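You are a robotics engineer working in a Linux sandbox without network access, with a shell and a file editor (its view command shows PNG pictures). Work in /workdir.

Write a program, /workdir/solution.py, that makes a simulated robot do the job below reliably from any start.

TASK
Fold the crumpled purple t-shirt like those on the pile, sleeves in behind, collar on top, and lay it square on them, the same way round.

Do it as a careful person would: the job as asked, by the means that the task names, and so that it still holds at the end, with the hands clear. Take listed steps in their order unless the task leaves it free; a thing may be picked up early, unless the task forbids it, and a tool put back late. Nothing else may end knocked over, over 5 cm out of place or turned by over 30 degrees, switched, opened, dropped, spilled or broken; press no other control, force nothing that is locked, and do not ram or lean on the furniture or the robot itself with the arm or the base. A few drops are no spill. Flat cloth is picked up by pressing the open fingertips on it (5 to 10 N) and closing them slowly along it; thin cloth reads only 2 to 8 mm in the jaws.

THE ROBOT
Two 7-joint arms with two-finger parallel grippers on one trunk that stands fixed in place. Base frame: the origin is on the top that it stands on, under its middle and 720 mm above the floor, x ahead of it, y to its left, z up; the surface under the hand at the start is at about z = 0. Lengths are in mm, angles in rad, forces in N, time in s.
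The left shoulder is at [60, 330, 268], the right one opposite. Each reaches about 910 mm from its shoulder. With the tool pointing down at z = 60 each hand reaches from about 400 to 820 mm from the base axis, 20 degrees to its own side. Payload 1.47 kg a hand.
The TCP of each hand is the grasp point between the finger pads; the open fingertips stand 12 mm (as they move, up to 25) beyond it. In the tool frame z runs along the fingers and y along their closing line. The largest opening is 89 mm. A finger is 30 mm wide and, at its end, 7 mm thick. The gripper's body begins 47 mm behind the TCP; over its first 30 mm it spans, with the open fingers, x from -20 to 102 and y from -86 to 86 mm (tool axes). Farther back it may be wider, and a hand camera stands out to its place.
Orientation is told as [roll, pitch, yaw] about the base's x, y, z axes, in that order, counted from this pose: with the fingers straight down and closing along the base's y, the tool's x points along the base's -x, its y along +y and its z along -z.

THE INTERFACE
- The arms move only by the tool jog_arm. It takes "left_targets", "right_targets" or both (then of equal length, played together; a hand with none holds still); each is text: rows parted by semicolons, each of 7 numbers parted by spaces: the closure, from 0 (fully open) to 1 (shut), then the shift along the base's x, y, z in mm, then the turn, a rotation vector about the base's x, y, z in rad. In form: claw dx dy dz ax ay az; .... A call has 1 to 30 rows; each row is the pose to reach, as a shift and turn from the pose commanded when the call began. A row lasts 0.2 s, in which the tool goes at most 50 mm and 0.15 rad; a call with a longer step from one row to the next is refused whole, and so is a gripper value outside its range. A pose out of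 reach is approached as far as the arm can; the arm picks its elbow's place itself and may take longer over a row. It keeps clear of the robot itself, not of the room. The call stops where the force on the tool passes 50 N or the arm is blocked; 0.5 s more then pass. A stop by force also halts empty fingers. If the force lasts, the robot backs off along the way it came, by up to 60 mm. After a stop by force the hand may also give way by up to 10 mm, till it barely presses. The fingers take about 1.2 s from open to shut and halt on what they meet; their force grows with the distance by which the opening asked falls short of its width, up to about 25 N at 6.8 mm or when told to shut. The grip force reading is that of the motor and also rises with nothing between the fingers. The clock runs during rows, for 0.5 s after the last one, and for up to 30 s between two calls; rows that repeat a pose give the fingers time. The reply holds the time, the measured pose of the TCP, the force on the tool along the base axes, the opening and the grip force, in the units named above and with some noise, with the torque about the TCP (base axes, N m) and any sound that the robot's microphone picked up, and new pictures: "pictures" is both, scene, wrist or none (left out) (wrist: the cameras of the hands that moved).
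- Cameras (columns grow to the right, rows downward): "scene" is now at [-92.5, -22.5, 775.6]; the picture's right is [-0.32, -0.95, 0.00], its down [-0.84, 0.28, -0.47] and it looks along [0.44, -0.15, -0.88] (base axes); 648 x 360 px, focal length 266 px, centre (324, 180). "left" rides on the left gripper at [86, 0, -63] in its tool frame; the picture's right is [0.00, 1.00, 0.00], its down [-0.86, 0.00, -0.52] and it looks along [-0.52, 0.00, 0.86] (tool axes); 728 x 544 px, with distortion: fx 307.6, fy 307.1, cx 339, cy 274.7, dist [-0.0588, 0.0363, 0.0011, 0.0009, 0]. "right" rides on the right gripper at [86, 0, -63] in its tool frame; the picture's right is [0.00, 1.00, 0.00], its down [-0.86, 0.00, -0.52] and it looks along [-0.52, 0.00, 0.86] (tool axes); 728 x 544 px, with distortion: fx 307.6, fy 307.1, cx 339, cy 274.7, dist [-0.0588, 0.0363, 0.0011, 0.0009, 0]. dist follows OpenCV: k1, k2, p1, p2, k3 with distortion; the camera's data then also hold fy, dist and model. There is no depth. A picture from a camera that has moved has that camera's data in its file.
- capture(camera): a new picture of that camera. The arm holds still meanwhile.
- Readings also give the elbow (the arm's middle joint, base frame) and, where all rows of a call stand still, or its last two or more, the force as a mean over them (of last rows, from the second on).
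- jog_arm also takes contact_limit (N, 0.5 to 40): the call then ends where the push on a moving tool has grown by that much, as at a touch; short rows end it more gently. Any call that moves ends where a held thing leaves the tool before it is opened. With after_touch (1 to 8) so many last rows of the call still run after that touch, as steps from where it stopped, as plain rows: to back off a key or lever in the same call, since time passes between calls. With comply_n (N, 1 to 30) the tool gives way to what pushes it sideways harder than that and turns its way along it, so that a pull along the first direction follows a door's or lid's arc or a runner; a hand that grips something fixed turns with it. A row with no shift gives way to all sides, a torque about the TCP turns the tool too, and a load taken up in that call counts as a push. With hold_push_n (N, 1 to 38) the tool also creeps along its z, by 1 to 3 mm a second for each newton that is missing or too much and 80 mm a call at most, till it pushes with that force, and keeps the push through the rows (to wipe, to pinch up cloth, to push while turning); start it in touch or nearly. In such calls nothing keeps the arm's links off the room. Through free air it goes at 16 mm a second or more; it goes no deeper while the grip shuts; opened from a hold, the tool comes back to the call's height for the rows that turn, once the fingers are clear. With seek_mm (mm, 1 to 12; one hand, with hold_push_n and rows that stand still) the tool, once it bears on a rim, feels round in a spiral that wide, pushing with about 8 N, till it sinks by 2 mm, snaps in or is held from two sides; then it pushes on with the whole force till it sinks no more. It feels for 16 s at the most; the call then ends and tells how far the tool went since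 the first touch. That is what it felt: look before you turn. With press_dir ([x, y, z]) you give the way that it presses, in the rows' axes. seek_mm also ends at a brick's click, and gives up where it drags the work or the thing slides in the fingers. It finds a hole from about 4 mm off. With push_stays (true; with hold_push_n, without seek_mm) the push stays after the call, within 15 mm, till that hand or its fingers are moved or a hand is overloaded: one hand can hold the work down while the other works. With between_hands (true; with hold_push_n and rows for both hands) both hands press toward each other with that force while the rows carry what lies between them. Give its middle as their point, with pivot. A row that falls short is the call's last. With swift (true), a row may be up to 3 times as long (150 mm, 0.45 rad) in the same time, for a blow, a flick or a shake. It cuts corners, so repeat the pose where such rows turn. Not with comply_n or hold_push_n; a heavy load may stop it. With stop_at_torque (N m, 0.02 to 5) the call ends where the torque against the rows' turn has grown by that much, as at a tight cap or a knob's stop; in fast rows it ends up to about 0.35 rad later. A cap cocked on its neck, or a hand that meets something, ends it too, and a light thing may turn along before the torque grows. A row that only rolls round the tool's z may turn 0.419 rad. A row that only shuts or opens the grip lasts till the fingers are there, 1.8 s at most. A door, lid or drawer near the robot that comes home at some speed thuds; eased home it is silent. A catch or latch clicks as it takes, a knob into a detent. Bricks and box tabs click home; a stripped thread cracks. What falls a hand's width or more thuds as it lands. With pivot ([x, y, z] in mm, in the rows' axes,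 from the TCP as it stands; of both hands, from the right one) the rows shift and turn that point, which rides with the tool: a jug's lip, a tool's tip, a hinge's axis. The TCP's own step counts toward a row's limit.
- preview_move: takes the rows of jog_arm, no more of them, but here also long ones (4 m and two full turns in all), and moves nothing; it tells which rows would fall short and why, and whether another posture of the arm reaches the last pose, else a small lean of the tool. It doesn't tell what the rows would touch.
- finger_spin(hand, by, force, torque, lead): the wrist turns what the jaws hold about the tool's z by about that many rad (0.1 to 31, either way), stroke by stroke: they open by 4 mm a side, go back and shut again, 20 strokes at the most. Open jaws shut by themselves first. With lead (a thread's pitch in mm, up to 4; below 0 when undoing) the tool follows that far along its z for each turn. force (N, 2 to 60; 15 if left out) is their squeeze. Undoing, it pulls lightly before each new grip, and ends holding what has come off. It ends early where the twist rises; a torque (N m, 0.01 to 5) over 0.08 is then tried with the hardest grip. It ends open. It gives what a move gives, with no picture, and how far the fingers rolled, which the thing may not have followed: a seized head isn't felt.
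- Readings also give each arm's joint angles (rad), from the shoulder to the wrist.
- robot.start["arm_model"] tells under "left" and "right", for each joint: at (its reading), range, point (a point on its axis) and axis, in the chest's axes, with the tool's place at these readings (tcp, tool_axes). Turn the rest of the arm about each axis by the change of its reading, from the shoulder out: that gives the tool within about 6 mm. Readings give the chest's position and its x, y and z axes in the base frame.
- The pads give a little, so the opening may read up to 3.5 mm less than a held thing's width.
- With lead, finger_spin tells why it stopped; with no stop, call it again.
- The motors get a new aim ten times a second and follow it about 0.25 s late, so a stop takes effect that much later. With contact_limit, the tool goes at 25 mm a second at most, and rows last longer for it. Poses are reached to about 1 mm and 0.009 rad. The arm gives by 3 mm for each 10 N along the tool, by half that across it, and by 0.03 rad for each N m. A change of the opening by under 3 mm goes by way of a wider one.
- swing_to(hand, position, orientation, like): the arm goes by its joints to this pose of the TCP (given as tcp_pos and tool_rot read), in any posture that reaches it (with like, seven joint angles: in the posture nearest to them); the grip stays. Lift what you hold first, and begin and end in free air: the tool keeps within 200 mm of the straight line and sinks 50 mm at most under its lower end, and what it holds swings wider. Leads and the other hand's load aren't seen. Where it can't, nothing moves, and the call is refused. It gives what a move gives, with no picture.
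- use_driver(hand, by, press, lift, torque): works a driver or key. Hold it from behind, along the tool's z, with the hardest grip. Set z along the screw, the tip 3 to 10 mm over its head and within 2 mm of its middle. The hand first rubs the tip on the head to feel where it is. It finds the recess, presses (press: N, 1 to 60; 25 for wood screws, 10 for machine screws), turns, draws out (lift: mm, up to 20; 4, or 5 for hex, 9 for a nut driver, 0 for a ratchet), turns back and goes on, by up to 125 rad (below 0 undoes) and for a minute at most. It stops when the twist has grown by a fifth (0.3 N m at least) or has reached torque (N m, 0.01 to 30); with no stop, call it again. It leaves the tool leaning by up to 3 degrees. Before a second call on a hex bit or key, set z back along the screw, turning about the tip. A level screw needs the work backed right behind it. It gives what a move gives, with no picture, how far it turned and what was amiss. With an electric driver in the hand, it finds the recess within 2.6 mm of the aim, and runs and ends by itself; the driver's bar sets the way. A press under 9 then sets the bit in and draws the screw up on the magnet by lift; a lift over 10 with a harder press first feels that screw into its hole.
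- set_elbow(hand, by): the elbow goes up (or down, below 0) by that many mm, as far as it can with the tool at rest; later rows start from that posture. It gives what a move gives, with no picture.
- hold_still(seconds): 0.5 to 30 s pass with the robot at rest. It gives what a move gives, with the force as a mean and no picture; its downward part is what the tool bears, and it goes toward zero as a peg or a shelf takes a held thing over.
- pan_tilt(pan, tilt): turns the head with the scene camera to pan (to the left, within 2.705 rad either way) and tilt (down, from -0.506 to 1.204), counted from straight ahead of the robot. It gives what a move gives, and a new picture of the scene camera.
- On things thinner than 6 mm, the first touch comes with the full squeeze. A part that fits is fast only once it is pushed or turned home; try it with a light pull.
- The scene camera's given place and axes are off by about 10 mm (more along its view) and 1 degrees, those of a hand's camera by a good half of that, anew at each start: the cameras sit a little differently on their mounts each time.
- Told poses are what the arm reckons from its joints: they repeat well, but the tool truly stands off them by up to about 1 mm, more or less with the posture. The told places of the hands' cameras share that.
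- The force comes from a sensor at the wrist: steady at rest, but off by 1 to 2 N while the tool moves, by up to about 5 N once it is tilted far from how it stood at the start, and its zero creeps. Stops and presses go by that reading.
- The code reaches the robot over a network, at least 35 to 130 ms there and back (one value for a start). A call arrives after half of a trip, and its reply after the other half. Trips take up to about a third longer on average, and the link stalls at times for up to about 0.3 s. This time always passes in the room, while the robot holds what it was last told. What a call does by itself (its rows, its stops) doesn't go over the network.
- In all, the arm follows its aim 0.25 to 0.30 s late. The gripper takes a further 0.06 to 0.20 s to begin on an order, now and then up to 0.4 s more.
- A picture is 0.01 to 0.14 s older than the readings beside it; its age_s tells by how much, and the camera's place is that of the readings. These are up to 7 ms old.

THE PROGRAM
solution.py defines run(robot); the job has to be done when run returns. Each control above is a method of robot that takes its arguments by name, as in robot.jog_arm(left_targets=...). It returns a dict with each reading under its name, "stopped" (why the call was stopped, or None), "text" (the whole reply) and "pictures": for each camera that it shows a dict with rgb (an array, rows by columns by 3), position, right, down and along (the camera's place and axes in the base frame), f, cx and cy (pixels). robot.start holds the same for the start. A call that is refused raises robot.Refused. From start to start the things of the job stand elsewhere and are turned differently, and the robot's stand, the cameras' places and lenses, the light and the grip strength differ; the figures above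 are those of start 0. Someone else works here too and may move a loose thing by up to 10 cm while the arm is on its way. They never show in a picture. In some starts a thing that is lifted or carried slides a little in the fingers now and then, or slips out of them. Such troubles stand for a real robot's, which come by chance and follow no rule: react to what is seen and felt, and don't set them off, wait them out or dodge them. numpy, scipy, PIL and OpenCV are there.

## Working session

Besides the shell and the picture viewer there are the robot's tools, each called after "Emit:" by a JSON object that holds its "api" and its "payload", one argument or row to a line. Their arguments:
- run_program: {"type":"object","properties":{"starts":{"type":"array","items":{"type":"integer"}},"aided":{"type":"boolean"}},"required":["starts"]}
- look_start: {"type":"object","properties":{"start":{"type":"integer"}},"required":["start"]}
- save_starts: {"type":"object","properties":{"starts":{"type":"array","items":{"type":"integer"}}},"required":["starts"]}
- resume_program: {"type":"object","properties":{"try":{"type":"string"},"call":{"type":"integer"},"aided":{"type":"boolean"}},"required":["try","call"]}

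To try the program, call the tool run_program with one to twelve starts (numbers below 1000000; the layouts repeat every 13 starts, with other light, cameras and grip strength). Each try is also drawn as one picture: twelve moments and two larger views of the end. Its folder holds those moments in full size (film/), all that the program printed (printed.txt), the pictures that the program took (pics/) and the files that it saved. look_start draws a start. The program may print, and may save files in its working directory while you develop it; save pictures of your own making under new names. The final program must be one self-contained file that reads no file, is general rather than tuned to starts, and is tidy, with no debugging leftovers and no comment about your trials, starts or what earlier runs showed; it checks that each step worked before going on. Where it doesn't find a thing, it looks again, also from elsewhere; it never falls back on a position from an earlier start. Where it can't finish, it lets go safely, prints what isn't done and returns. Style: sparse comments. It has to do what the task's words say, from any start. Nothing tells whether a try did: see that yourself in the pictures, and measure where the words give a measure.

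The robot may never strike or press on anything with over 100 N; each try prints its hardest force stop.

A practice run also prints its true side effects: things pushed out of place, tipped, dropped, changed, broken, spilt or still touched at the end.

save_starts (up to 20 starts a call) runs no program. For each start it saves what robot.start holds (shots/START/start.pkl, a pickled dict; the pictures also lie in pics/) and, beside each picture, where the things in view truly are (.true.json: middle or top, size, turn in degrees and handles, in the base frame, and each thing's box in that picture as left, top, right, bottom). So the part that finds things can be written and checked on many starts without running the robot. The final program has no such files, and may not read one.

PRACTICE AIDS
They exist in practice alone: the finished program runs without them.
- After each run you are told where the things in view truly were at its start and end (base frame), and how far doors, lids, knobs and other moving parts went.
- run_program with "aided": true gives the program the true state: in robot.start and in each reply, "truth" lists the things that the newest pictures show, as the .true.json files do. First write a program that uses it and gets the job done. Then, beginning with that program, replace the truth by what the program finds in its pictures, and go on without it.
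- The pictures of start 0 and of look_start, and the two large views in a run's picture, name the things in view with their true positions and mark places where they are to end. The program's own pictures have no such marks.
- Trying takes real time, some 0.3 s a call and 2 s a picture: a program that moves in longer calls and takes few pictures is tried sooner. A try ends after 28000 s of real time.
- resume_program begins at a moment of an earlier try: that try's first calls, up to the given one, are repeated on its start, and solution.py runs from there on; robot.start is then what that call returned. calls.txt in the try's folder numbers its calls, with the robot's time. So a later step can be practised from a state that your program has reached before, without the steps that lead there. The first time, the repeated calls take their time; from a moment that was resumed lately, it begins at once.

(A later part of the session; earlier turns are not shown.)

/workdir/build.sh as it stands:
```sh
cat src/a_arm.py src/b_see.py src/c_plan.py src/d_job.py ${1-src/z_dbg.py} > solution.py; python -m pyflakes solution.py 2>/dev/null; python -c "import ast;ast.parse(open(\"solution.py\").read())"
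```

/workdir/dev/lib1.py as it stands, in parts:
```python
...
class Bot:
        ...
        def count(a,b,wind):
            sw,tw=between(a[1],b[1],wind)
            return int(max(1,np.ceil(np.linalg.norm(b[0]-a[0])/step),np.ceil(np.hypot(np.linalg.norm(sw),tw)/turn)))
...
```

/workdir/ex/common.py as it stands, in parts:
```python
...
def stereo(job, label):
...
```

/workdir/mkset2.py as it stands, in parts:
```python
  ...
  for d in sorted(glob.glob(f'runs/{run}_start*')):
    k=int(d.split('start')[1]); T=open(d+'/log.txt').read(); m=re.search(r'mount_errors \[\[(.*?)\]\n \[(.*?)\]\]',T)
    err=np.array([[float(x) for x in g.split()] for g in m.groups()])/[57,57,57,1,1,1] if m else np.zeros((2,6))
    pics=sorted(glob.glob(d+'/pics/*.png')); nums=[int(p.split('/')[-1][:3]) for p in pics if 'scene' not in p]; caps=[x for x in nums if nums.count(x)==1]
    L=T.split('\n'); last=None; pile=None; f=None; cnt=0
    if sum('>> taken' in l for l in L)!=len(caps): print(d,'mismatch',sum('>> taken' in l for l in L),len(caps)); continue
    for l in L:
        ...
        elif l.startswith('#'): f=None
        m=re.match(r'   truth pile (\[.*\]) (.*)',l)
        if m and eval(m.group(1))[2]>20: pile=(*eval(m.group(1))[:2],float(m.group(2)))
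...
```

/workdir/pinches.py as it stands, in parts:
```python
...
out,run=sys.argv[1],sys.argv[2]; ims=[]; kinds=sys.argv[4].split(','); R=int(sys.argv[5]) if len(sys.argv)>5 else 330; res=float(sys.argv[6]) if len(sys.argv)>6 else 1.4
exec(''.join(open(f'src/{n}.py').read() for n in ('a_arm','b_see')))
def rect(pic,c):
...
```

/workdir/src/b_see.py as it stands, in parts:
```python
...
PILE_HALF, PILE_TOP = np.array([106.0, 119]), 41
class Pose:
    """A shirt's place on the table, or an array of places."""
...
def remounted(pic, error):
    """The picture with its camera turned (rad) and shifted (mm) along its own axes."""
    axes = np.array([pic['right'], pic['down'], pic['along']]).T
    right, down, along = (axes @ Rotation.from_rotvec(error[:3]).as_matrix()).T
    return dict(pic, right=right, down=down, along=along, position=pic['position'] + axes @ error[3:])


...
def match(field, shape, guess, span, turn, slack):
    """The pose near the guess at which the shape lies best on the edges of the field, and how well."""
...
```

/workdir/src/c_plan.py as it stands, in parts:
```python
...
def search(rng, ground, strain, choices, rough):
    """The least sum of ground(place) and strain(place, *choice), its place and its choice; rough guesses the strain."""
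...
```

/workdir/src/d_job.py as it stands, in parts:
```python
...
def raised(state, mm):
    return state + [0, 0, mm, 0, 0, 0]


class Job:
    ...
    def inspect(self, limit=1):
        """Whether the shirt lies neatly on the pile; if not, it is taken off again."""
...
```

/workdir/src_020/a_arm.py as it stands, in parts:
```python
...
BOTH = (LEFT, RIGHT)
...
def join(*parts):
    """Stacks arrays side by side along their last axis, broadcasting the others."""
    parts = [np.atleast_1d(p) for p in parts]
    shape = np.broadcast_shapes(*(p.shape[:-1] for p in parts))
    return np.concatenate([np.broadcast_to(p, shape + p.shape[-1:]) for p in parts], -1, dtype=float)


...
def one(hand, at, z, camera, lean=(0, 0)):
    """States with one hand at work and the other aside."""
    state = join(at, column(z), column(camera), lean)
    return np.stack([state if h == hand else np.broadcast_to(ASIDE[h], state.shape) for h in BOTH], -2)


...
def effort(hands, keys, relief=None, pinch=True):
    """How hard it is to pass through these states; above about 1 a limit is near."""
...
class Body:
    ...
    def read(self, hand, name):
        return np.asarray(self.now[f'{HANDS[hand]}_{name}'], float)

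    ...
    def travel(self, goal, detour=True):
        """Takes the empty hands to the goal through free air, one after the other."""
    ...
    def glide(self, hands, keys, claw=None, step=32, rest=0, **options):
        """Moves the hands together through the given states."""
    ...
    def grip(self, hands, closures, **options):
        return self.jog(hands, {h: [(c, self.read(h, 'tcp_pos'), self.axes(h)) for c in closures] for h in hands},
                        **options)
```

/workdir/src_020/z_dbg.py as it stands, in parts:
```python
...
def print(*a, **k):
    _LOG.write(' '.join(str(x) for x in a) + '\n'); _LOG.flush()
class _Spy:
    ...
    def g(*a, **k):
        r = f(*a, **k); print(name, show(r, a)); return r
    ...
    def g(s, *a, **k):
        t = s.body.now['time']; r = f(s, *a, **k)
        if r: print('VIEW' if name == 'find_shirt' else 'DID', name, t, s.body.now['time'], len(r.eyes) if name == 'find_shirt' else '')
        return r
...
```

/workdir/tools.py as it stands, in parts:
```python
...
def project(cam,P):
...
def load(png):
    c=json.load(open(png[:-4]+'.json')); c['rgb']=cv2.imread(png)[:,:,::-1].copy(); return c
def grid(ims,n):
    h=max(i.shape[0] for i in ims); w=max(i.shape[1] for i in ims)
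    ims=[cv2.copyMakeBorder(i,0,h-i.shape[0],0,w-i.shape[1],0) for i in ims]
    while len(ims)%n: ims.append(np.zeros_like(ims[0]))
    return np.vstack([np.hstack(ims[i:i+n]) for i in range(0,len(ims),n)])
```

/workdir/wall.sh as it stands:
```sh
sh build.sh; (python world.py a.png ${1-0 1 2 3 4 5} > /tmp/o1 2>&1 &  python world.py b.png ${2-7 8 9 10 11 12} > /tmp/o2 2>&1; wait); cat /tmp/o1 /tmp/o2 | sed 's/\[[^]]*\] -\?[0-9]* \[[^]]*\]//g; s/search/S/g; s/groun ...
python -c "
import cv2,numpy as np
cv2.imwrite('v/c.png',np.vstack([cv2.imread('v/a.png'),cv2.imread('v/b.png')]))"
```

```bash
cd /workdir && cat > ridge.py <<'E'
import sys,re,glob,json
from tools import *
exec(''.join(open(f'src/{n}.py').read() for n in ('a_arm','b_see')))
ims=[]
for d in sorted(glob.glob('runs/0[12][690]_start*')):
    if d[5:8]<'016': continue
    T=open(d+'/log.txt').read(); m=re.search(r'mount_errors \[\[(.*?)\]\n \[(.*?)\]\]',T)
    err=np.array([[float(x) for x in g.split()] for g in m.groups()])/[57,57,57,1,1,1]
    pics=sorted(glob.glob(d+'/pics/*.png')); nums=[int(p.split('/')[-1][:3]) for p in pics if 'scene' not in p]; caps=[x for x in nums if nums.count(x)==1]
    got=None
    for l in T.split('\n'):
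        if '>> taken' in l: n=caps.pop(0)
        m=re.match(r'   truth pile (\[.*\]) (.*)',l)
        if m and eval(m.group(1))[2]>20: pile=(*eval(m.group(1))[:2],float(m.group(2)))
        if l.startswith('inspect'): got=n,pile
    if not got: continue
    n,pile=got
    f=[p for p in pics if int(p.split('/')[-1][:3])==n][-1]; pic=remounted(load(f),err[int('right' in f)])
    P=Pose(pile[:2],np.radians(pile[2]+90)); r=1.25; u=np.arange(-150,150,r); S,L=np.meshgrid(u,-u)
    uv=project(pic,join(P(S,L),55).astype(np.float32)); im=cv2.remap(pic['rgb'],uv,None,cv2.INTER_CUBIC)[:,:,::-1].copy()
    im=np.clip(im*(170/np.median(im[60:180,60:180].max(2))),0,255).astype(np.uint8)
    for sx in (-1,1):
        for sy in (-1,1): cv2.drawMarker(im,(int((150+sx*107.5)/r),int((150+sy*122)/r)),(0,255,255),0,8)
    cv2.putText(im,d[5:],(3,12),0,0.4,(0,255,255),1); ims.append(im)
cv2.imwrite('v/a.png',grid(ims,7)); print(len(ims))
E
python ridge.py
```

```text
23
```

View /workdir/v/a.png

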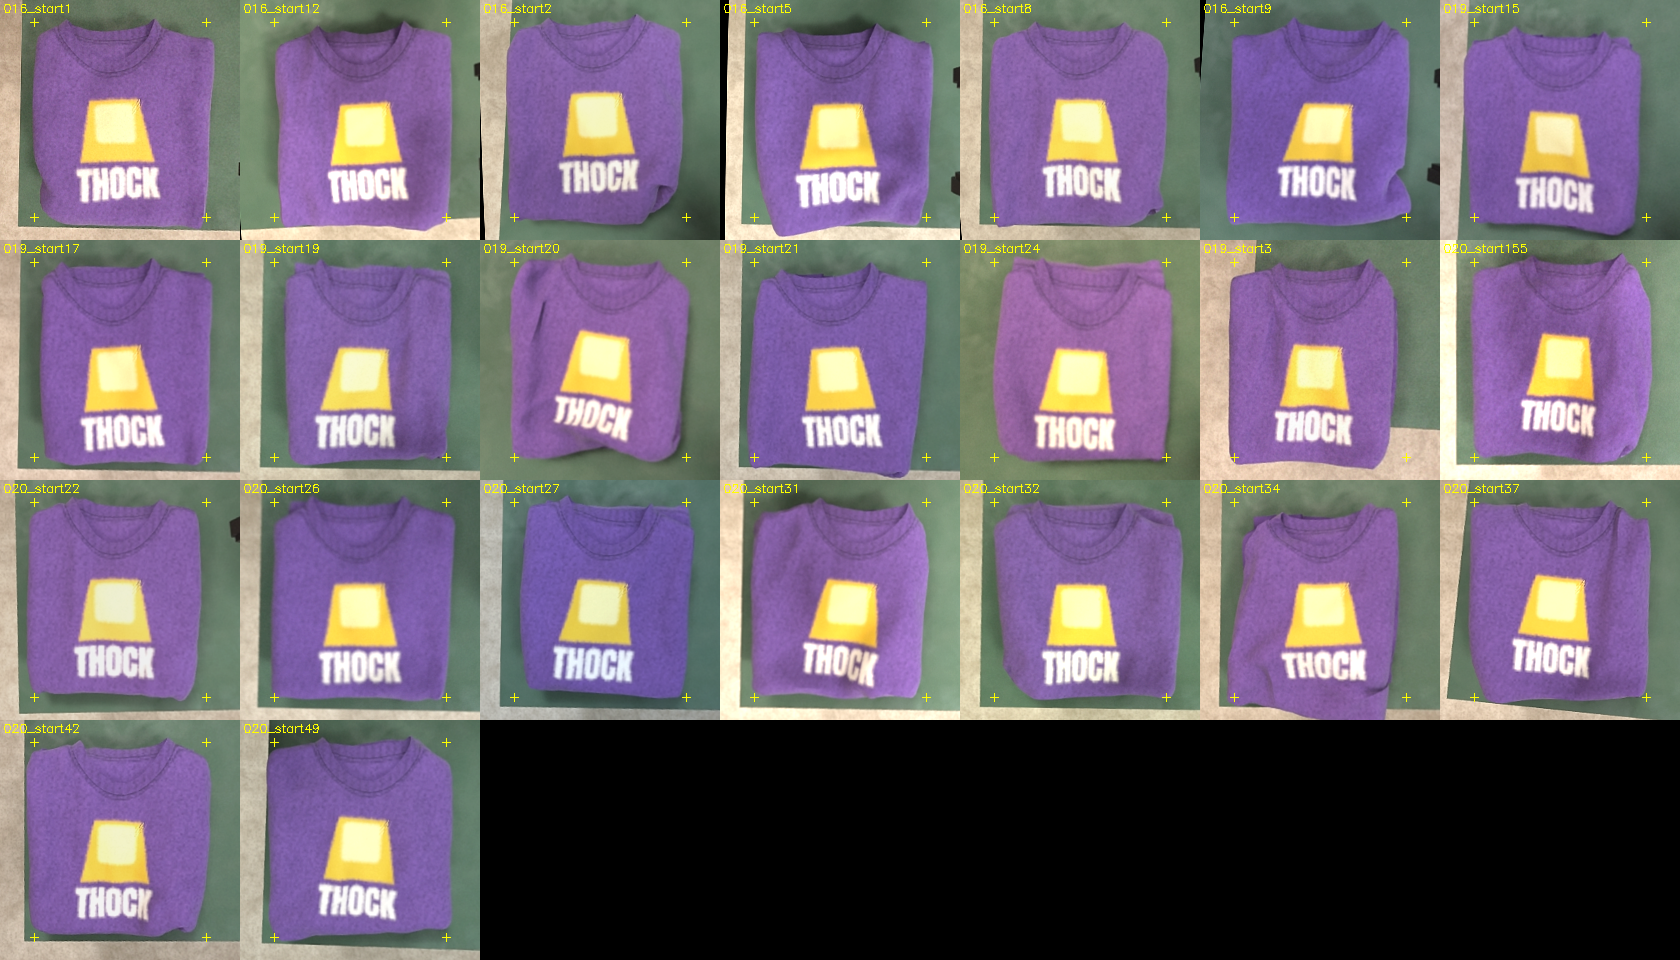

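```bash
cd /workdir && for d in runs/019_* runs/020_*; do echo $d $(grep -B4 "^inspect" $d/log.txt | grep -o "top_z': [0-9.]*\|lies_open': [0-9.]*" | tr '\n' ' '); done; time sh wall.sh "3 0 8" "10 5 2"
```

```text
runs/019_start10
runs/019_start13
runs/019_start15 lies_open': 0.28 top_z': 92.0
runs/019_start16
runs/019_start17 lies_open': 0.28 top_z': 78.0
runs/019_start18
runs/019_start19 lies_open': 0.27 top_z': 85.0
runs/019_start20 lies_open': 0.28 top_z': 95.0
runs/019_start21 lies_open': 0.29 top_z': 82.0
runs/019_start23
runs/019_start24 lies_open': 0.29 top_z': 96.0
runs/019_start3 lies_open': 0.28 top_z': 86.0
runs/020_start155 lies_open': 0.29 top_z': 93.0 lies_open': 0.3 top_z': 82.0
runs/020_start22 lies_open': 0.28 top_z': 91.0 lies_open': 0.29 top_z': 76.0
runs/020_start26 lies_open': 0.3 top_z': 79.0 lies_open': 0.3 top_z': 71.0
runs/020_start27 lies_open': 0.28 top_z': 76.0 lies_open': 0.28 top_z': 75.0
runs/020_start29
runs/020_start31 lies_open': 0.28 top_z': 98.0 lies_open': 0.28 top_z': 85.0
runs/020_start32 lies_open': 0.29 top_z': 97.0 lies_open': 0.3 top_z': 87.0
runs/020_start34 lies_open': 0.3 top_z': 81.0 lies_open': 0.28 top_z': 85.0
runs/020_start36
runs/020_start37 lies_open': 0.3 top_z': 81.0 lies_open': 0.3 top_z': 76.0
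runs/020_start42 lies_open': 0.28 top_z': 93.0 lies_open': 0.29 top_z': 81.0
runs/020_start49 lies_open': 0.3 top_z': 75.0 lies_open': 0.3 top_z': 74.0
3 real 11 sim 220 dock ((1.5887895), [(0, (-60.0)), (1, (-60.0))]) | make_room | S 0.91 g 0.01  | S 0.68 g 0.19  | trail | S 3.02 g 0.03  | why | why 3:strain1=0.5(q7 1.7) 4:strain1=0.5(q7 1.7) | spread | S 5.36 g 0.03  | why 0:strain1=0.6(q7 0.0) | flatten | S 3.54 g 1.20  | why | why 0:clash=0.9 1:clash=0.7 1:strain0=0.5(q7 1.5) 2:clash=0.8 3:clash=0.6 4:clash=0.6 6:clash=0.7 | fold_half | side -48.0 [21.04 12.27 20.14 10.44 10.01 12.9  12.55 11.59 24.67 11.92 25.54 13.2   9.31 11.09  1.58 10.7 ] | a pinch caught too little cloth | TB 80, in jog_arm | A=[p for hh,p in s.path if hh==h]; d=G.unit(next((A[-1]-a)[:2] for a in A[::-1] if G.norm((A[-1]-a)[:2])>70)); | ~~~~^^^^^^^^^^^^^^^^^^^^^^^^^^^^^^^^^^^^^^^^^^^^^^^^^^^^^^^^^^^^ | StopIteration | 
0 real 16 sim 181 dock ((0.7582473044713605), []) | S 0.44 g 0.11  | S 0.26 g 0.09  | trail | dock ((0.7582473044713605), []) | S 1.27 g 0.13  | spread | dock ((0.7582473044713605), []) | S 1.39 g 0.03  | flatten | dock ((0.7582473044713605), []) | S 0.56 g 0.15  | fold_half | dock ((0.7582473044713605), []) | side -48.0 [18.13 19.   26.24 25.36  9.84  9.85  2.53  0.29 24.77 23.49 26.35 24.53  9.68  9.75  2.4   2.54] | a pinch caught too little cloth | TB 80, in jog_arm | A=[p for hh,p in s.path if hh==h]; d=G.unit(next((A[-1]-a)[:2] for a in A[::-1] if G.norm((A[-1]-a)[:2])>70)); | ~~~~^^^^^^^^^^^^^^^^^^^^^^^^^^^^^^^^^^^^^^^^^^^^^^^^^^^^^^^^^^^^ | StopIteration | 
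8 real 9 sim 169 S 0.36 g 0.04  | S 0.25 g 0.03  | trail | S 2.37 g 0.02  | why | why | spread | S 1.82 g 0.08  | flatten | S 1.31 g 0.15  | fold_half | side -48.0 [21.32 12.6  20.78 11.08 10.85 10.95  1.77  1.52 20.27 10.65 20.63 14.25 11.8  11.8   2.99  1.64] | a pinch caught too little cloth | TB 80, in jog_arm | A=[p for hh,p in s.path if hh==h]; d=G.unit(next((A[-1]-a)[:2] for a in A[::-1] if G.norm((A[-1]-a)[:2])>70)); | ~~~~^^^^^^^^^^^^^^^^^^^^^^^^^^^^^^^^^^^^^^^^^^^^^^^^^^^^^^^^^^^^ | StopIteration | 
10 real 16 sim 249 dock ((1.8575172), [(0, (-75.0)), (1, (-60.0))]) | make_room | S 1.86 g 0.06  | S 0.92 g 0.19  | trail | S 3.52 g 0.05  | why | why | spread | S 4.68 g 0.03  | why 3:strain0=0.5(q7 2.7) 4:strain0=0.5(q7 2.7) | flatten | S 2.69 g 0.04  | why | flatten | S 2.72 g 0.40  | why | why 0:clash=0.9 1:clash=0.7 1:strain0=0.5(q7 1.5) 2:clash=0.7 6:clash=0.8 | fold_half | side -48.0 [21.42 11.17 21.3  10.42 11.66 10.04 14.3  11.43 22.61 12.42 22.68 11.76  9.31 11.52  1.5  11.18] | a pinch caught too little cloth | TB 80, in jog_arm | A=[p for hh,p in s.path if hh==h]; d=G.unit(next((A[-1]-a)[:2] for a in A[::-1] if G.norm((A[-1]-a)[:2])>70)); | ~~~~^^^^^^^^^^^^^^^^^^^^^^^^^^^^^^^^^^^^^^^^^^^^^^^^^^^^^^^^^^^^ | StopIteration | 
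5 real 11 sim 180 S 3.68 g 0.03  | why 0:strain0=3.2(q7 0.3) 1:strain0=0.8(q7 0.3) | S 1.31 g 0.19  | trail | S 0.95 g 0.06  | spread | S 0.15 g 0.03  | flatten | S 1.12 g 0.05  | fold_half | side -48.0 [12.07 10.48 12.    0.7  17.78 17.59 18.32 25.67 12.19 10.23 12.11  1.24 15.62 19.6  19.64 29.42] | a pinch caught too little cloth | TB 80, in jog_arm | A=[p for hh,p in s.path if hh==h]; d=G.unit(next((A[-1]-a)[:2] for a in A[::-1] if G.norm((A[-1]-a)[:2])>70)); | ~~~~^^^^^^^^^^^^^^^^^^^^^^^^^^^^^^^^^^^^^^^^^^^^^^^^^^^^^^^^^^^^ | StopIteration | 
2 real 18 sim 359 S 0.15 g 0.07  | S 0.21 g 0.00  | trail | S 0.36 g 0.02  | spread | S 0.07 g 0.03  | flatten | dock ((2.114847), [(1, (255.0)), (0, (60.0))]) | S 0.64 g 0.04  | fold_half | dock ((2.1220694), [(1, (255.0)), (0, (60.0))]) | side -48.0 [16.99 17.49 18.94 18.58  1.73  1.37  2.14  1.72 15.05 14.42 19.2  17.6   1.86  1.9   1.26  0.21] | a pinch caught too little cloth | S 0.31 g 0.13  | S 0.21 g 0.01  | trail | S 1.91 g 0.05  | spread | S 2.22 g 0.04  | why | flatten | Not done: the shirt is not folded
real	0m46.777s
user	1m9.177s
sys	0m3.505s
```

```bash
cd /workdir && cat hmap.py; cat ex.sh; ls ex; cat ex/e1*; sed -n 40,110p world.py
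```

```text
import sys,re,glob,json
from tools import *
# hmap.py out run:start:pic,pic,... : plane-sweep height map in the pile's frame
exec(''.join(open(f'src/{n}.py').read() for n in ('a_arm','b_see')))
ims=[]
for a in sys.argv[2:]:
    run,k,ns=a.split(':'); d=f'runs/{run}_start{k}'; T=open(d+'/log.txt').read(); m=re.search(r'mount_errors \[\[(.*?)\]\n \[(.*?)\]\]',T)
    err=np.array([[float(x) for x in g.split()] for g in m.groups()])/[57,57,57,1,1,1]
    fs=[glob.glob(f'{d}/pics/{int(n):03d}_*.png')[0] for n in ns.split(',')]
    pics=[remounted(load(f),err[int('right' in f)]) for f in fs]
    t=[(eval(a),float(b)) for a,b in re.findall(r'   truth pile (\[.*\]) (.*)',T) if eval(a)[2]>20][-1]
    P=Pose(t[0][:2],np.radians(t[1]+90)); r=1.; u=np.arange(-170,170,r); S,L=np.meshgrid(u,-u); zs=np.arange(-4,110,2.); C=[]
    for z in zs:
        W=[]
        for p in pics:
            w=cv2.remap(p['rgb'].astype(np.float32).sum(2),project(p,join(P(S,L),z).astype(np.float32)),None,cv2.INTER_LINEAR); w=cv2.GaussianBlur(w,(0,0),.8)-cv2.GaussianBlur(w,(0,0),4)
            W.append(w/np.sqrt(cv2.GaussianBlur(w*w,(0,0),4)+1))
        C.append(cv2.GaussianBlur(sum(a*b for a,b in itertools.combinations(W,2)),(0,0),7))
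    H=zs[np.argmax(C,0)]
    im=cv2.applyColorMap(np.clip((H-40)*255/60,0,255).astype(np.uint8),cv2.COLORMAP_JET)
    for i in range(30,340,35):
        for j in range(30,340,35): cv2.putText(im,str(int(H[i,j])),(j-8,i+4),0,.35,(0,0,0))
    ims+=[im]+[cv2.remap(p['rgb'],project(p,join(P(S,L),60).astype(np.float32)),None,cv2.INTER_LINEAR)[:,:,::-1] for p in (pics*3)[:3]]
cv2.imwrite(sys.argv[1],grid(ims,4))
cat src/a_arm.py src/b_see.py src/c_plan.py src/d_job.py src/z_dbg.py ex/common.py ex/$1.py > solution.py; python -c "import ast;ast.parse(open(\"solution.py\").read())"
common.py
e1.py

def _run(robot):
    job = setup(robot, '016_start1')
    view = old_view(job, '016_start1', '118_right')
    shirt, fold, top = find_half(view)
    job.stack(view, shirt, fold, top, 0)
    spots = job.body.state()
    stereo(job, 'base')
    body = job.body
    spots[:, :2] -= job.pile.s * 8
    body.travel(spots)
    body.grip(BOTH, [0.93])
    low = spots.copy(); low[:, 2] = PILE_TOP + 10
    body.glide(BOTH, [raised(low, 50), low], step=20, rest=2)
    body.glide(BOTH, [spots], step=40)
    stereo(job, 'pat')
    body.travel(spots)
    low[:, :2] -= job.pile.s * 35; low[:, 2] = PILE_TOP + 20
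    out = low.copy(); out[:, :2] += job.pile.s * 75
    body.glide(BOTH, [raised(low, 50), low, out, raised(out, 120)], step=15)
    stereo(job, 'stroke')
            cv2.fillPoly(im,[np.rint(G.project(c,(q@ax+c['position']).astype(np.float32))).astype(np.int32)],col)
        fill(s.table,0,GR)
        for P,col in s.shirt: fill(P,5,col)
        for P,col in PILE: fill(s.pile.shifted(0,110)(*P.T),35,col)
        return dict(c,rgb=im)
    def shot(s,h):
        p,R=s.pose(h); a=R@s.mount[h][1]
        return s.render(dict(s.st['pictures'][h],position=p+R@s.mount[h][0],right=a[:,0],down=a[:,1],along=a[:,2]))
    def capture(s,camera): return dict(text='',stopped=None,pictures={camera:s.shot(camera)})
    def pan_tilt(s,pan,tilt):
        a=V(np.cos(pan)*np.cos(tilt),np.sin(pan)*np.cos(tilt),-np.sin(tilt)); r=V(np.sin(pan),-np.cos(pan),0)
        return dict(s.reply(),pictures={'scene':s.render(dict(s.st['pictures']['scene'],along=a,right=r,down=np.cross(a,r)))})
    def reply(s):
        r=super().reply(); r['pictures']={}; r['time']=round(s.t,1)
        for h in s.ch: r[h+'_finger_gap']=max(3.,89*(1-s.claw[h]))
        return r
    def swing_to(s,**k): s.t+=2; return super().swing_to(**k)
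    def snap(s,label):
        im=np.full((G.NX,G.NY,3),200,np.uint8); P=lambda a:[np.array([G.px(p) for p in a])]
        cv2.fillPoly(im,P(s.table),GR[::-1])
        for A,col in [(s.pile.shifted(0,110)(*A.T),c) for A,c in PILE]+s.shirt: cv2.fillPoly(im,P(A),col[::-1])
        for c in ((60,330),(60,-330),(0,0)): cv2.circle(im,G.px(c),30,(255,255,255),-1)
        for h,col in (('left',(0,0,255)),('right',(255,200,0))):
            A=[p[:2] for hh,p in s.path if hh==h]
            if A: cv2.polylines(im,P(A),False,col,3); cv2.circle(im,G.px(A[0]),8,col,-1)
        im=cv2.resize(im[50:520,100:780][::-1,::-1],None,fx=.4,fy=.4,interpolation=cv2.INTER_AREA); cv2.putText(im,f'{s.k} {label}',(3,14),0,.5,(0,0,0)); s.ims.append(im); s.path=[]
    def jog_arm(s,**k):
        hs=[h for h in s.ch if h+'_targets' in k]; tip=lambda h:s.pose(h)[0]+25*s.pose(h)[1][:,2]
        was={h:s.claw[h] for h in hs}; p0={h:tip(h) for h in hs}
        for h in hs:
            p,R=s.pose(h); last=np.zeros(7)
            for row in k[h+'_targets'].split(';'):
                v=np.array(row.split(),float); assert np.linalg.norm(v[1:4]-last[1:4])<=50 and (Rot.from_rotvec(v[4:])*Rot.from_rotvec(last[4:]).inv()).magnitude()<=0.15,(v,last)
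                last=v; s.q[h]=s.ch[h].solve(s.q[h],p[None]+v[1:4],(Rot.from_rotvec(v[4:]).as_matrix()@R)[None],3,w=V(1,1,.3,1,1,1,1)); s.claw[h]=v[0]
                if v[0]>0.99 or (v[0]==0 and tip(h)[2]<10): s.path.append((h,tip(h)))
        s.t+=0.5+0.2*len(k[hs[0]+'_targets'].split(';'))
        h=hs[0]
        if s.claw[h]==0 and p0[h][2]<10 and tip(h)[2]<10:
            d=(tip(h)-p0[h])[:2]; s.pile=G.Pose(s.pile.at+d-30*G.unit(d),s.pile.angle); s.snap('push')
        if was[h]>.99 and s.claw[h]<.9 and s.path:
            A=[p for hh,p in s.path if hh==h]; d=G.unit(next((A[-1]-a)[:2] for a in A[::-1] if G.norm((A[-1]-a)[:2])>70)); at=np.mean([tip(x)[:2] for x in hs],0); F=G.Pose(at+d*(max(a[2] for a in A[-8:] if G.norm((A[-1]-a)[:2])<6)-A[-1][2]),G.bearing(d))
            span=G.norm(tip(hs[0])-tip(hs[-1]))
            if len(hs)==1:
                Q=np.array(A)[::-1,:2]; u=np.r_[0,np.cumsum(G.norm(np.diff(Q,axis=0)))]; f=lambda l:V(np.interp(-l,u,Q[:,0]),np.interp(-l,u,Q[:,1]))
                s.shirt=[(np.array([f(l)+a*G.perp(G.unit(f(l)-f(l-30))) for a,l in mirror([(5,0),(70,-200),(70,-380),(10,-500)])]),PU)]; lab='trail'
            elif span>330:
                sg=s.rng.choice([1,-1]); u=V(.782,.623); s.face=s.rng.random()<.5
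                if s.rng.random()<.6: s.shirt=[(F(sg*((P-[47.5,-292])@u),-((P-[47.5,-292])@G.perp(u))),c) for P,c in DIAG[:3 if s.face else 1]]; lab='A'
                else: s.shirt=[(F(*mirror([(265,0),(265,-30),(174,-70),(174,-320)]).T),PU)]+([(F.shifted(0,145)(*P.T),c) for P,c in [(mirror([(41,-145),(47,-176)]),YE),KEY[1]]] if s.face else []); lab="B"; s.fr=F.shifted(0,145)
                lab+=' up' if s.face else ' down'
            elif span>230:
                B=[p for hh,p in s.path if hh!=h]; m0=(A[0]+B[0])[:2]/2; top=max(p[2] for p in A); waist=top<420
                c0=s.shirt[0][0].mean(0); d0=(s.fr.l*-1) if waist else m0-c0
                cr=lambda a,b: a[0]*b[1]-a[1]*b[0]>0
                s.face^=cr(d0,A[0][:2]-m0)!=cr(d,A[-1][:2]-at)
                s.fr=F.reversed().shifted(0,237) if waist else F.shifted(0,54) if span<280 else F.reversed().shifted(0,448)
                s.shirt=[(s.fr(*P.T),c) for P,c in (HALF if waist else FLAT)[:3 if s.face else 1]]; lab=('half' if waist else 'flat')+(' up' if s.face else ' down')
            else: s.shirt=[]; lab='side'
            s.snap(lab)
        r=s.reply()
        if k.get('pictures'): r['pictures']={h:s.shot(h) for h in hs}
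        return r
if __name__=='__main__':
    rows=[]
    for k in map(int,sys.argv[2:]):
        os.makedirs(f'/tmp/d/start{k}',exist_ok=True); os.chdir(f'/tmp/d/start{k}'); w=World(k); t=time.time()
        g={}; exec(compile(open('/workdir/solution.py').read(),'/workdir/solution.py','exec'),g); g['mount_errors']=lambda shots: np.zeros((2,6)); g['ROUNDS']=8; g['Job'].inspect=lambda s,*a: True; g['Job'].view_packet=lambda s: g['View']([s.look(g['box'](s.pile, g['PILE_HALF']), 41, 380)[0]], 35)
        g['run'](w); g['_LOG'].close()
        print(k,'real',round(time.time()-t),'sim',round(w.t),' | '.join(l.strip()[:110] for l in open('log.txt') if l[0]!='#' and not l.startswith(('half','face','find_','VIEW','cpu','hems','inspect'))))
        rows+=(w.ims+[np.zeros((188,272,3),np.uint8)]*14)[:7*int(os.environ.get("R",1))]
    cv2.imwrite('/workdir/v/'+sys.argv[1],grid(rows,7))
```

```bash
cd /workdir && sed -i "s/max(3.,89/max(6.,89/" world.py && cat ex/common.py && time sh wall.sh "3 0 8" "10 5 2" | cut -c1-700
```

```text
def setup(robot, src):
    import re
    job = Job(robot)
    T = open(f'/workdir/runs/{src}/log.txt').read()
    m = re.search(r'mount_errors \[\[(.*?)\]\n \[(.*?)\]\]', T)
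    job.errors = np.array([[float(x) for x in g.split()] for g in m.groups()]) / [57, 57, 57, 1, 1, 1]
    t = [t for t in robot.start['truth'] if t['name'].startswith('folded') and t['centre'][2] > 20]
    t = (t[0]['centre'], t[0]['yaw']) if t else [(eval(a), float(b)) for a, b in re.findall(r'   truth pile (\[.*\]) (.*)', T) if eval(a)[2] > 20][0]
    job.pile = Pose(t[0][:2], np.radians(t[1] + 90))
    k = int(src.split('start')[1]) % 13
    job.table = hull_mask(np.load(f'/workdir/v/table{0 if k == 6 else k}.npy'))
    job.things = np.any([norm(GRID - at) < r for at, r in zip((*SHOULDERS[:, :2], 0), (64, 64, 52))], 0)
    print('mount_errors', job.errors * [57, 57, 57, 1, 1, 1])
    return job

def stereo(job, label):
    hand, state = viewpoint(box(job.pile, PILE_HALF), PILE_TOP, 300)
    job.body.travel(state)
    ns = []
    for d in ((0, 0), (-60, 50), (-60, -50)):
        s = state.copy(); s[hand, :2] += d
        if d != (0, 0): job.body.glide((hand,), [s], step=45)
        job.picture(hand)
    top = [t['top_z'] for t in SPY.truth if t['name'] == 'purple t-shirt']
    print('STEREO', label, top)

def old_view(job, src, name):
    import json
    f = f'/workdir/runs/{src}/pics/{name}'
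    c = json.load(open(f + '.json')); c['rgb'] = cv2.imread(f + '.png')[:, :, ::-1].copy()
    return View([remounted(c, job.errors[int('right' in name)])], 6).single_out(job.pile, job.table)
3 real 12 sim 285 dock ((1.5887895), [(0, (-60.0)), (1, (-60.0))]) | make_room | S 0.91 g 0.01  | S 0.68 g 0.19  | trail | S 3.02 g 0.03  | why | why 3:strain1=0.5(q7 1.7) 4:strain1=0.5(q7 1.7) | spread | S 5.36 g 0.03  | why 0:strain1=0.6(q7 0.0) | flatten | S 3.54 g 1.20  | why | why 0:clash=0.9 1:clash=0.7 1:strain0=0.5(q7 1.5) 2:clash=0.8 3:clash=0.6 4:clash=0.6 6:clash=0.7 | fold_half | side -48.0 [21.04 12.27 20.14 10.44 10.01 12.9  12.55 11.59 24.67 11.92 25.54 13.2   9.31 11.09  1.58 10.7 ] | fold_sides 
0 real 16 sim 218 dock ((0.7582473044713605), []) | S 0.44 g 0.11  | S 0.26 g 0.09  | trail | dock ((0.7582473044713605), []) | S 1.27 g 0.13  | spread | dock ((0.7582473044713605), []) | S 1.39 g 0.03  | flatten | dock ((0.7582473044713605), []) | S 0.56 g 0.15  | fold_half | dock ((0.7582473044713605), []) | side -48.0 [18.13 19.   26.24 25.36  9.84  9.85  2.53  0.29 24.77 23.49 26.35 24.53  9.68  9.75  2.4   2.54] | fold_sides 
8 real 11 sim 213 S 0.36 g 0.04  | S 0.25 g 0.03  | trail | S 2.37 g 0.02  | why | why | spread | S 1.82 g 0.08  | flatten | S 1.31 g 0.15  | fold_half | side -48.0 [21.32 12.6  20.78 11.08 10.85 10.95  1.77  1.52 20.27 10.65 20.63 14.25 11.8  11.8   2.99  1.64] | fold_sides 
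10 real 13 sim 322 dock ((1.8575172), [(0, (-75.0)), (1, (-60.0))]) | make_room | S 1.86 g 0.06  | S 0.92 g 0.19  | trail | S 3.52 g 0.05  | why | why | spread | S 4.68 g 0.03  | why 3:strain0=0.5(q7 2.7) 4:strain0=0.5(q7 2.7) | flatten | S 2.69 g 0.04  | why | flatten | S 2.72 g 0.40  | why | why 0:clash=0.9 1:clash=0.7 1:strain0=0.5(q7 1.5) 2:clash=0.7 6:clash=0.8 | fold_half | side -48.0 [21.42 11.17 21.3  10.42 11.66 10.04 14.3  11.43 22.61 12.42 22.68 11.76  9.31 11.52  1.5  11.18] | fold_sides 
5 real 11 sim 218 S 3.68 g 0.03  | why 0:strain0=3.2(q7 0.3) 1:strain0=0.8(q7 0.3) | S 1.31 g 0.19  | trail | S 0.95 g 0.06  | spread | S 0.15 g 0.03  | flatten | S 1.12 g 0.05  | fold_half | side -48.0 [12.07 10.48 12.    0.7  17.78 17.59 18.32 25.67 12.19 10.23 12.11  1.24 15.62 19.6  19.64 29.42] | fold_sides 
2 real 14 sim 275 S 0.15 g 0.07  | S 0.21 g 0.00  | trail | S 0.36 g 0.02  | spread | S 0.07 g 0.03  | flatten | dock ((2.114847), [(1, (255.0)), (0, (60.0))]) | S 0.64 g 0.04  | fold_half | dock ((2.1220694), [(1, (255.0)), (0, (60.0))]) | side -48.0 [16.99 17.49 18.94 18.58  1.73  1.37  2.14  1.72 15.05 14.42 19.2  17.6   1.86  1.9   1.26  0.21] | fold_sides 
real	0m39.740s
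user	1m7.035s
sys	0m3.388s
```

View /workdir/v/c.png

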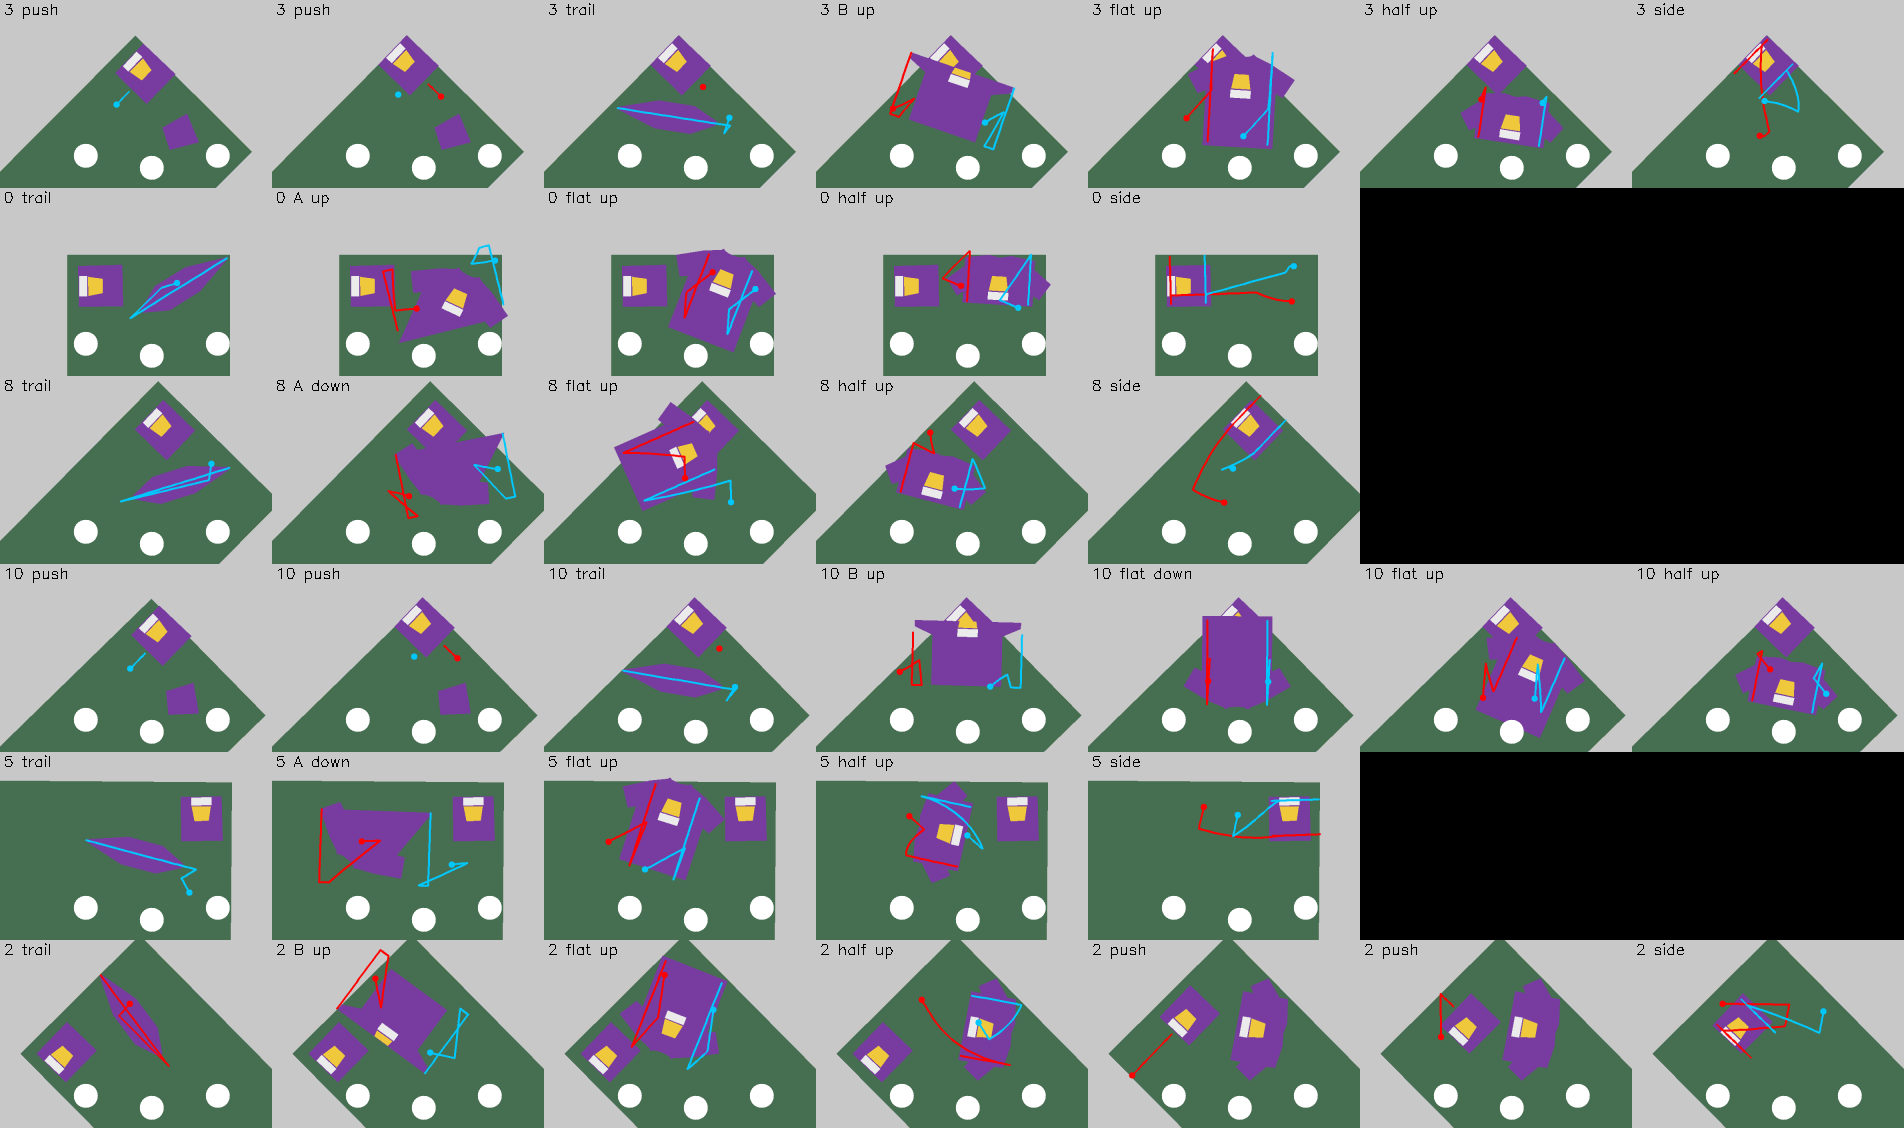

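```bash
cd /workdir && cat > ex/e2.py <<'E'

_work = Job.work
def _pat(self, s, l, claw=0.7):
    spot, cameras = self.pile(s, l), np.arange(12) * np.pi / 6
    hand, state = min(((h, one(h, spot, PILE_TOP + 30, c)) for h in BOTH for c in cameras), key=lambda choice: effort(choice[:1], choice[1:]))
    self.body.travel(raised(state, 120))
    self.body.glide((hand,), [raised(state, 45), state], claw, step=25)
    self.body.grip((hand,), [claw] * 8, hold_push_n=5)
    self.body.glide((hand,), [raised(state, 120)], step=45)
def work(self):
    _work(self)
    print('FINISHED', self.body.now['time'])
    if self.body.now['time'] > 480: return
    stereo(self, 'base')
    for s in (1, -1): _pat(self, s * 85, -10)
    stereo(self, 'middles')
    for s in (1, -1): _pat(self, s * 92, -102)
    stereo(self, 'corners')
    self.inspect(9)
Job.work = work
E
sh ex.sh e2
```

```text
(no output)
```

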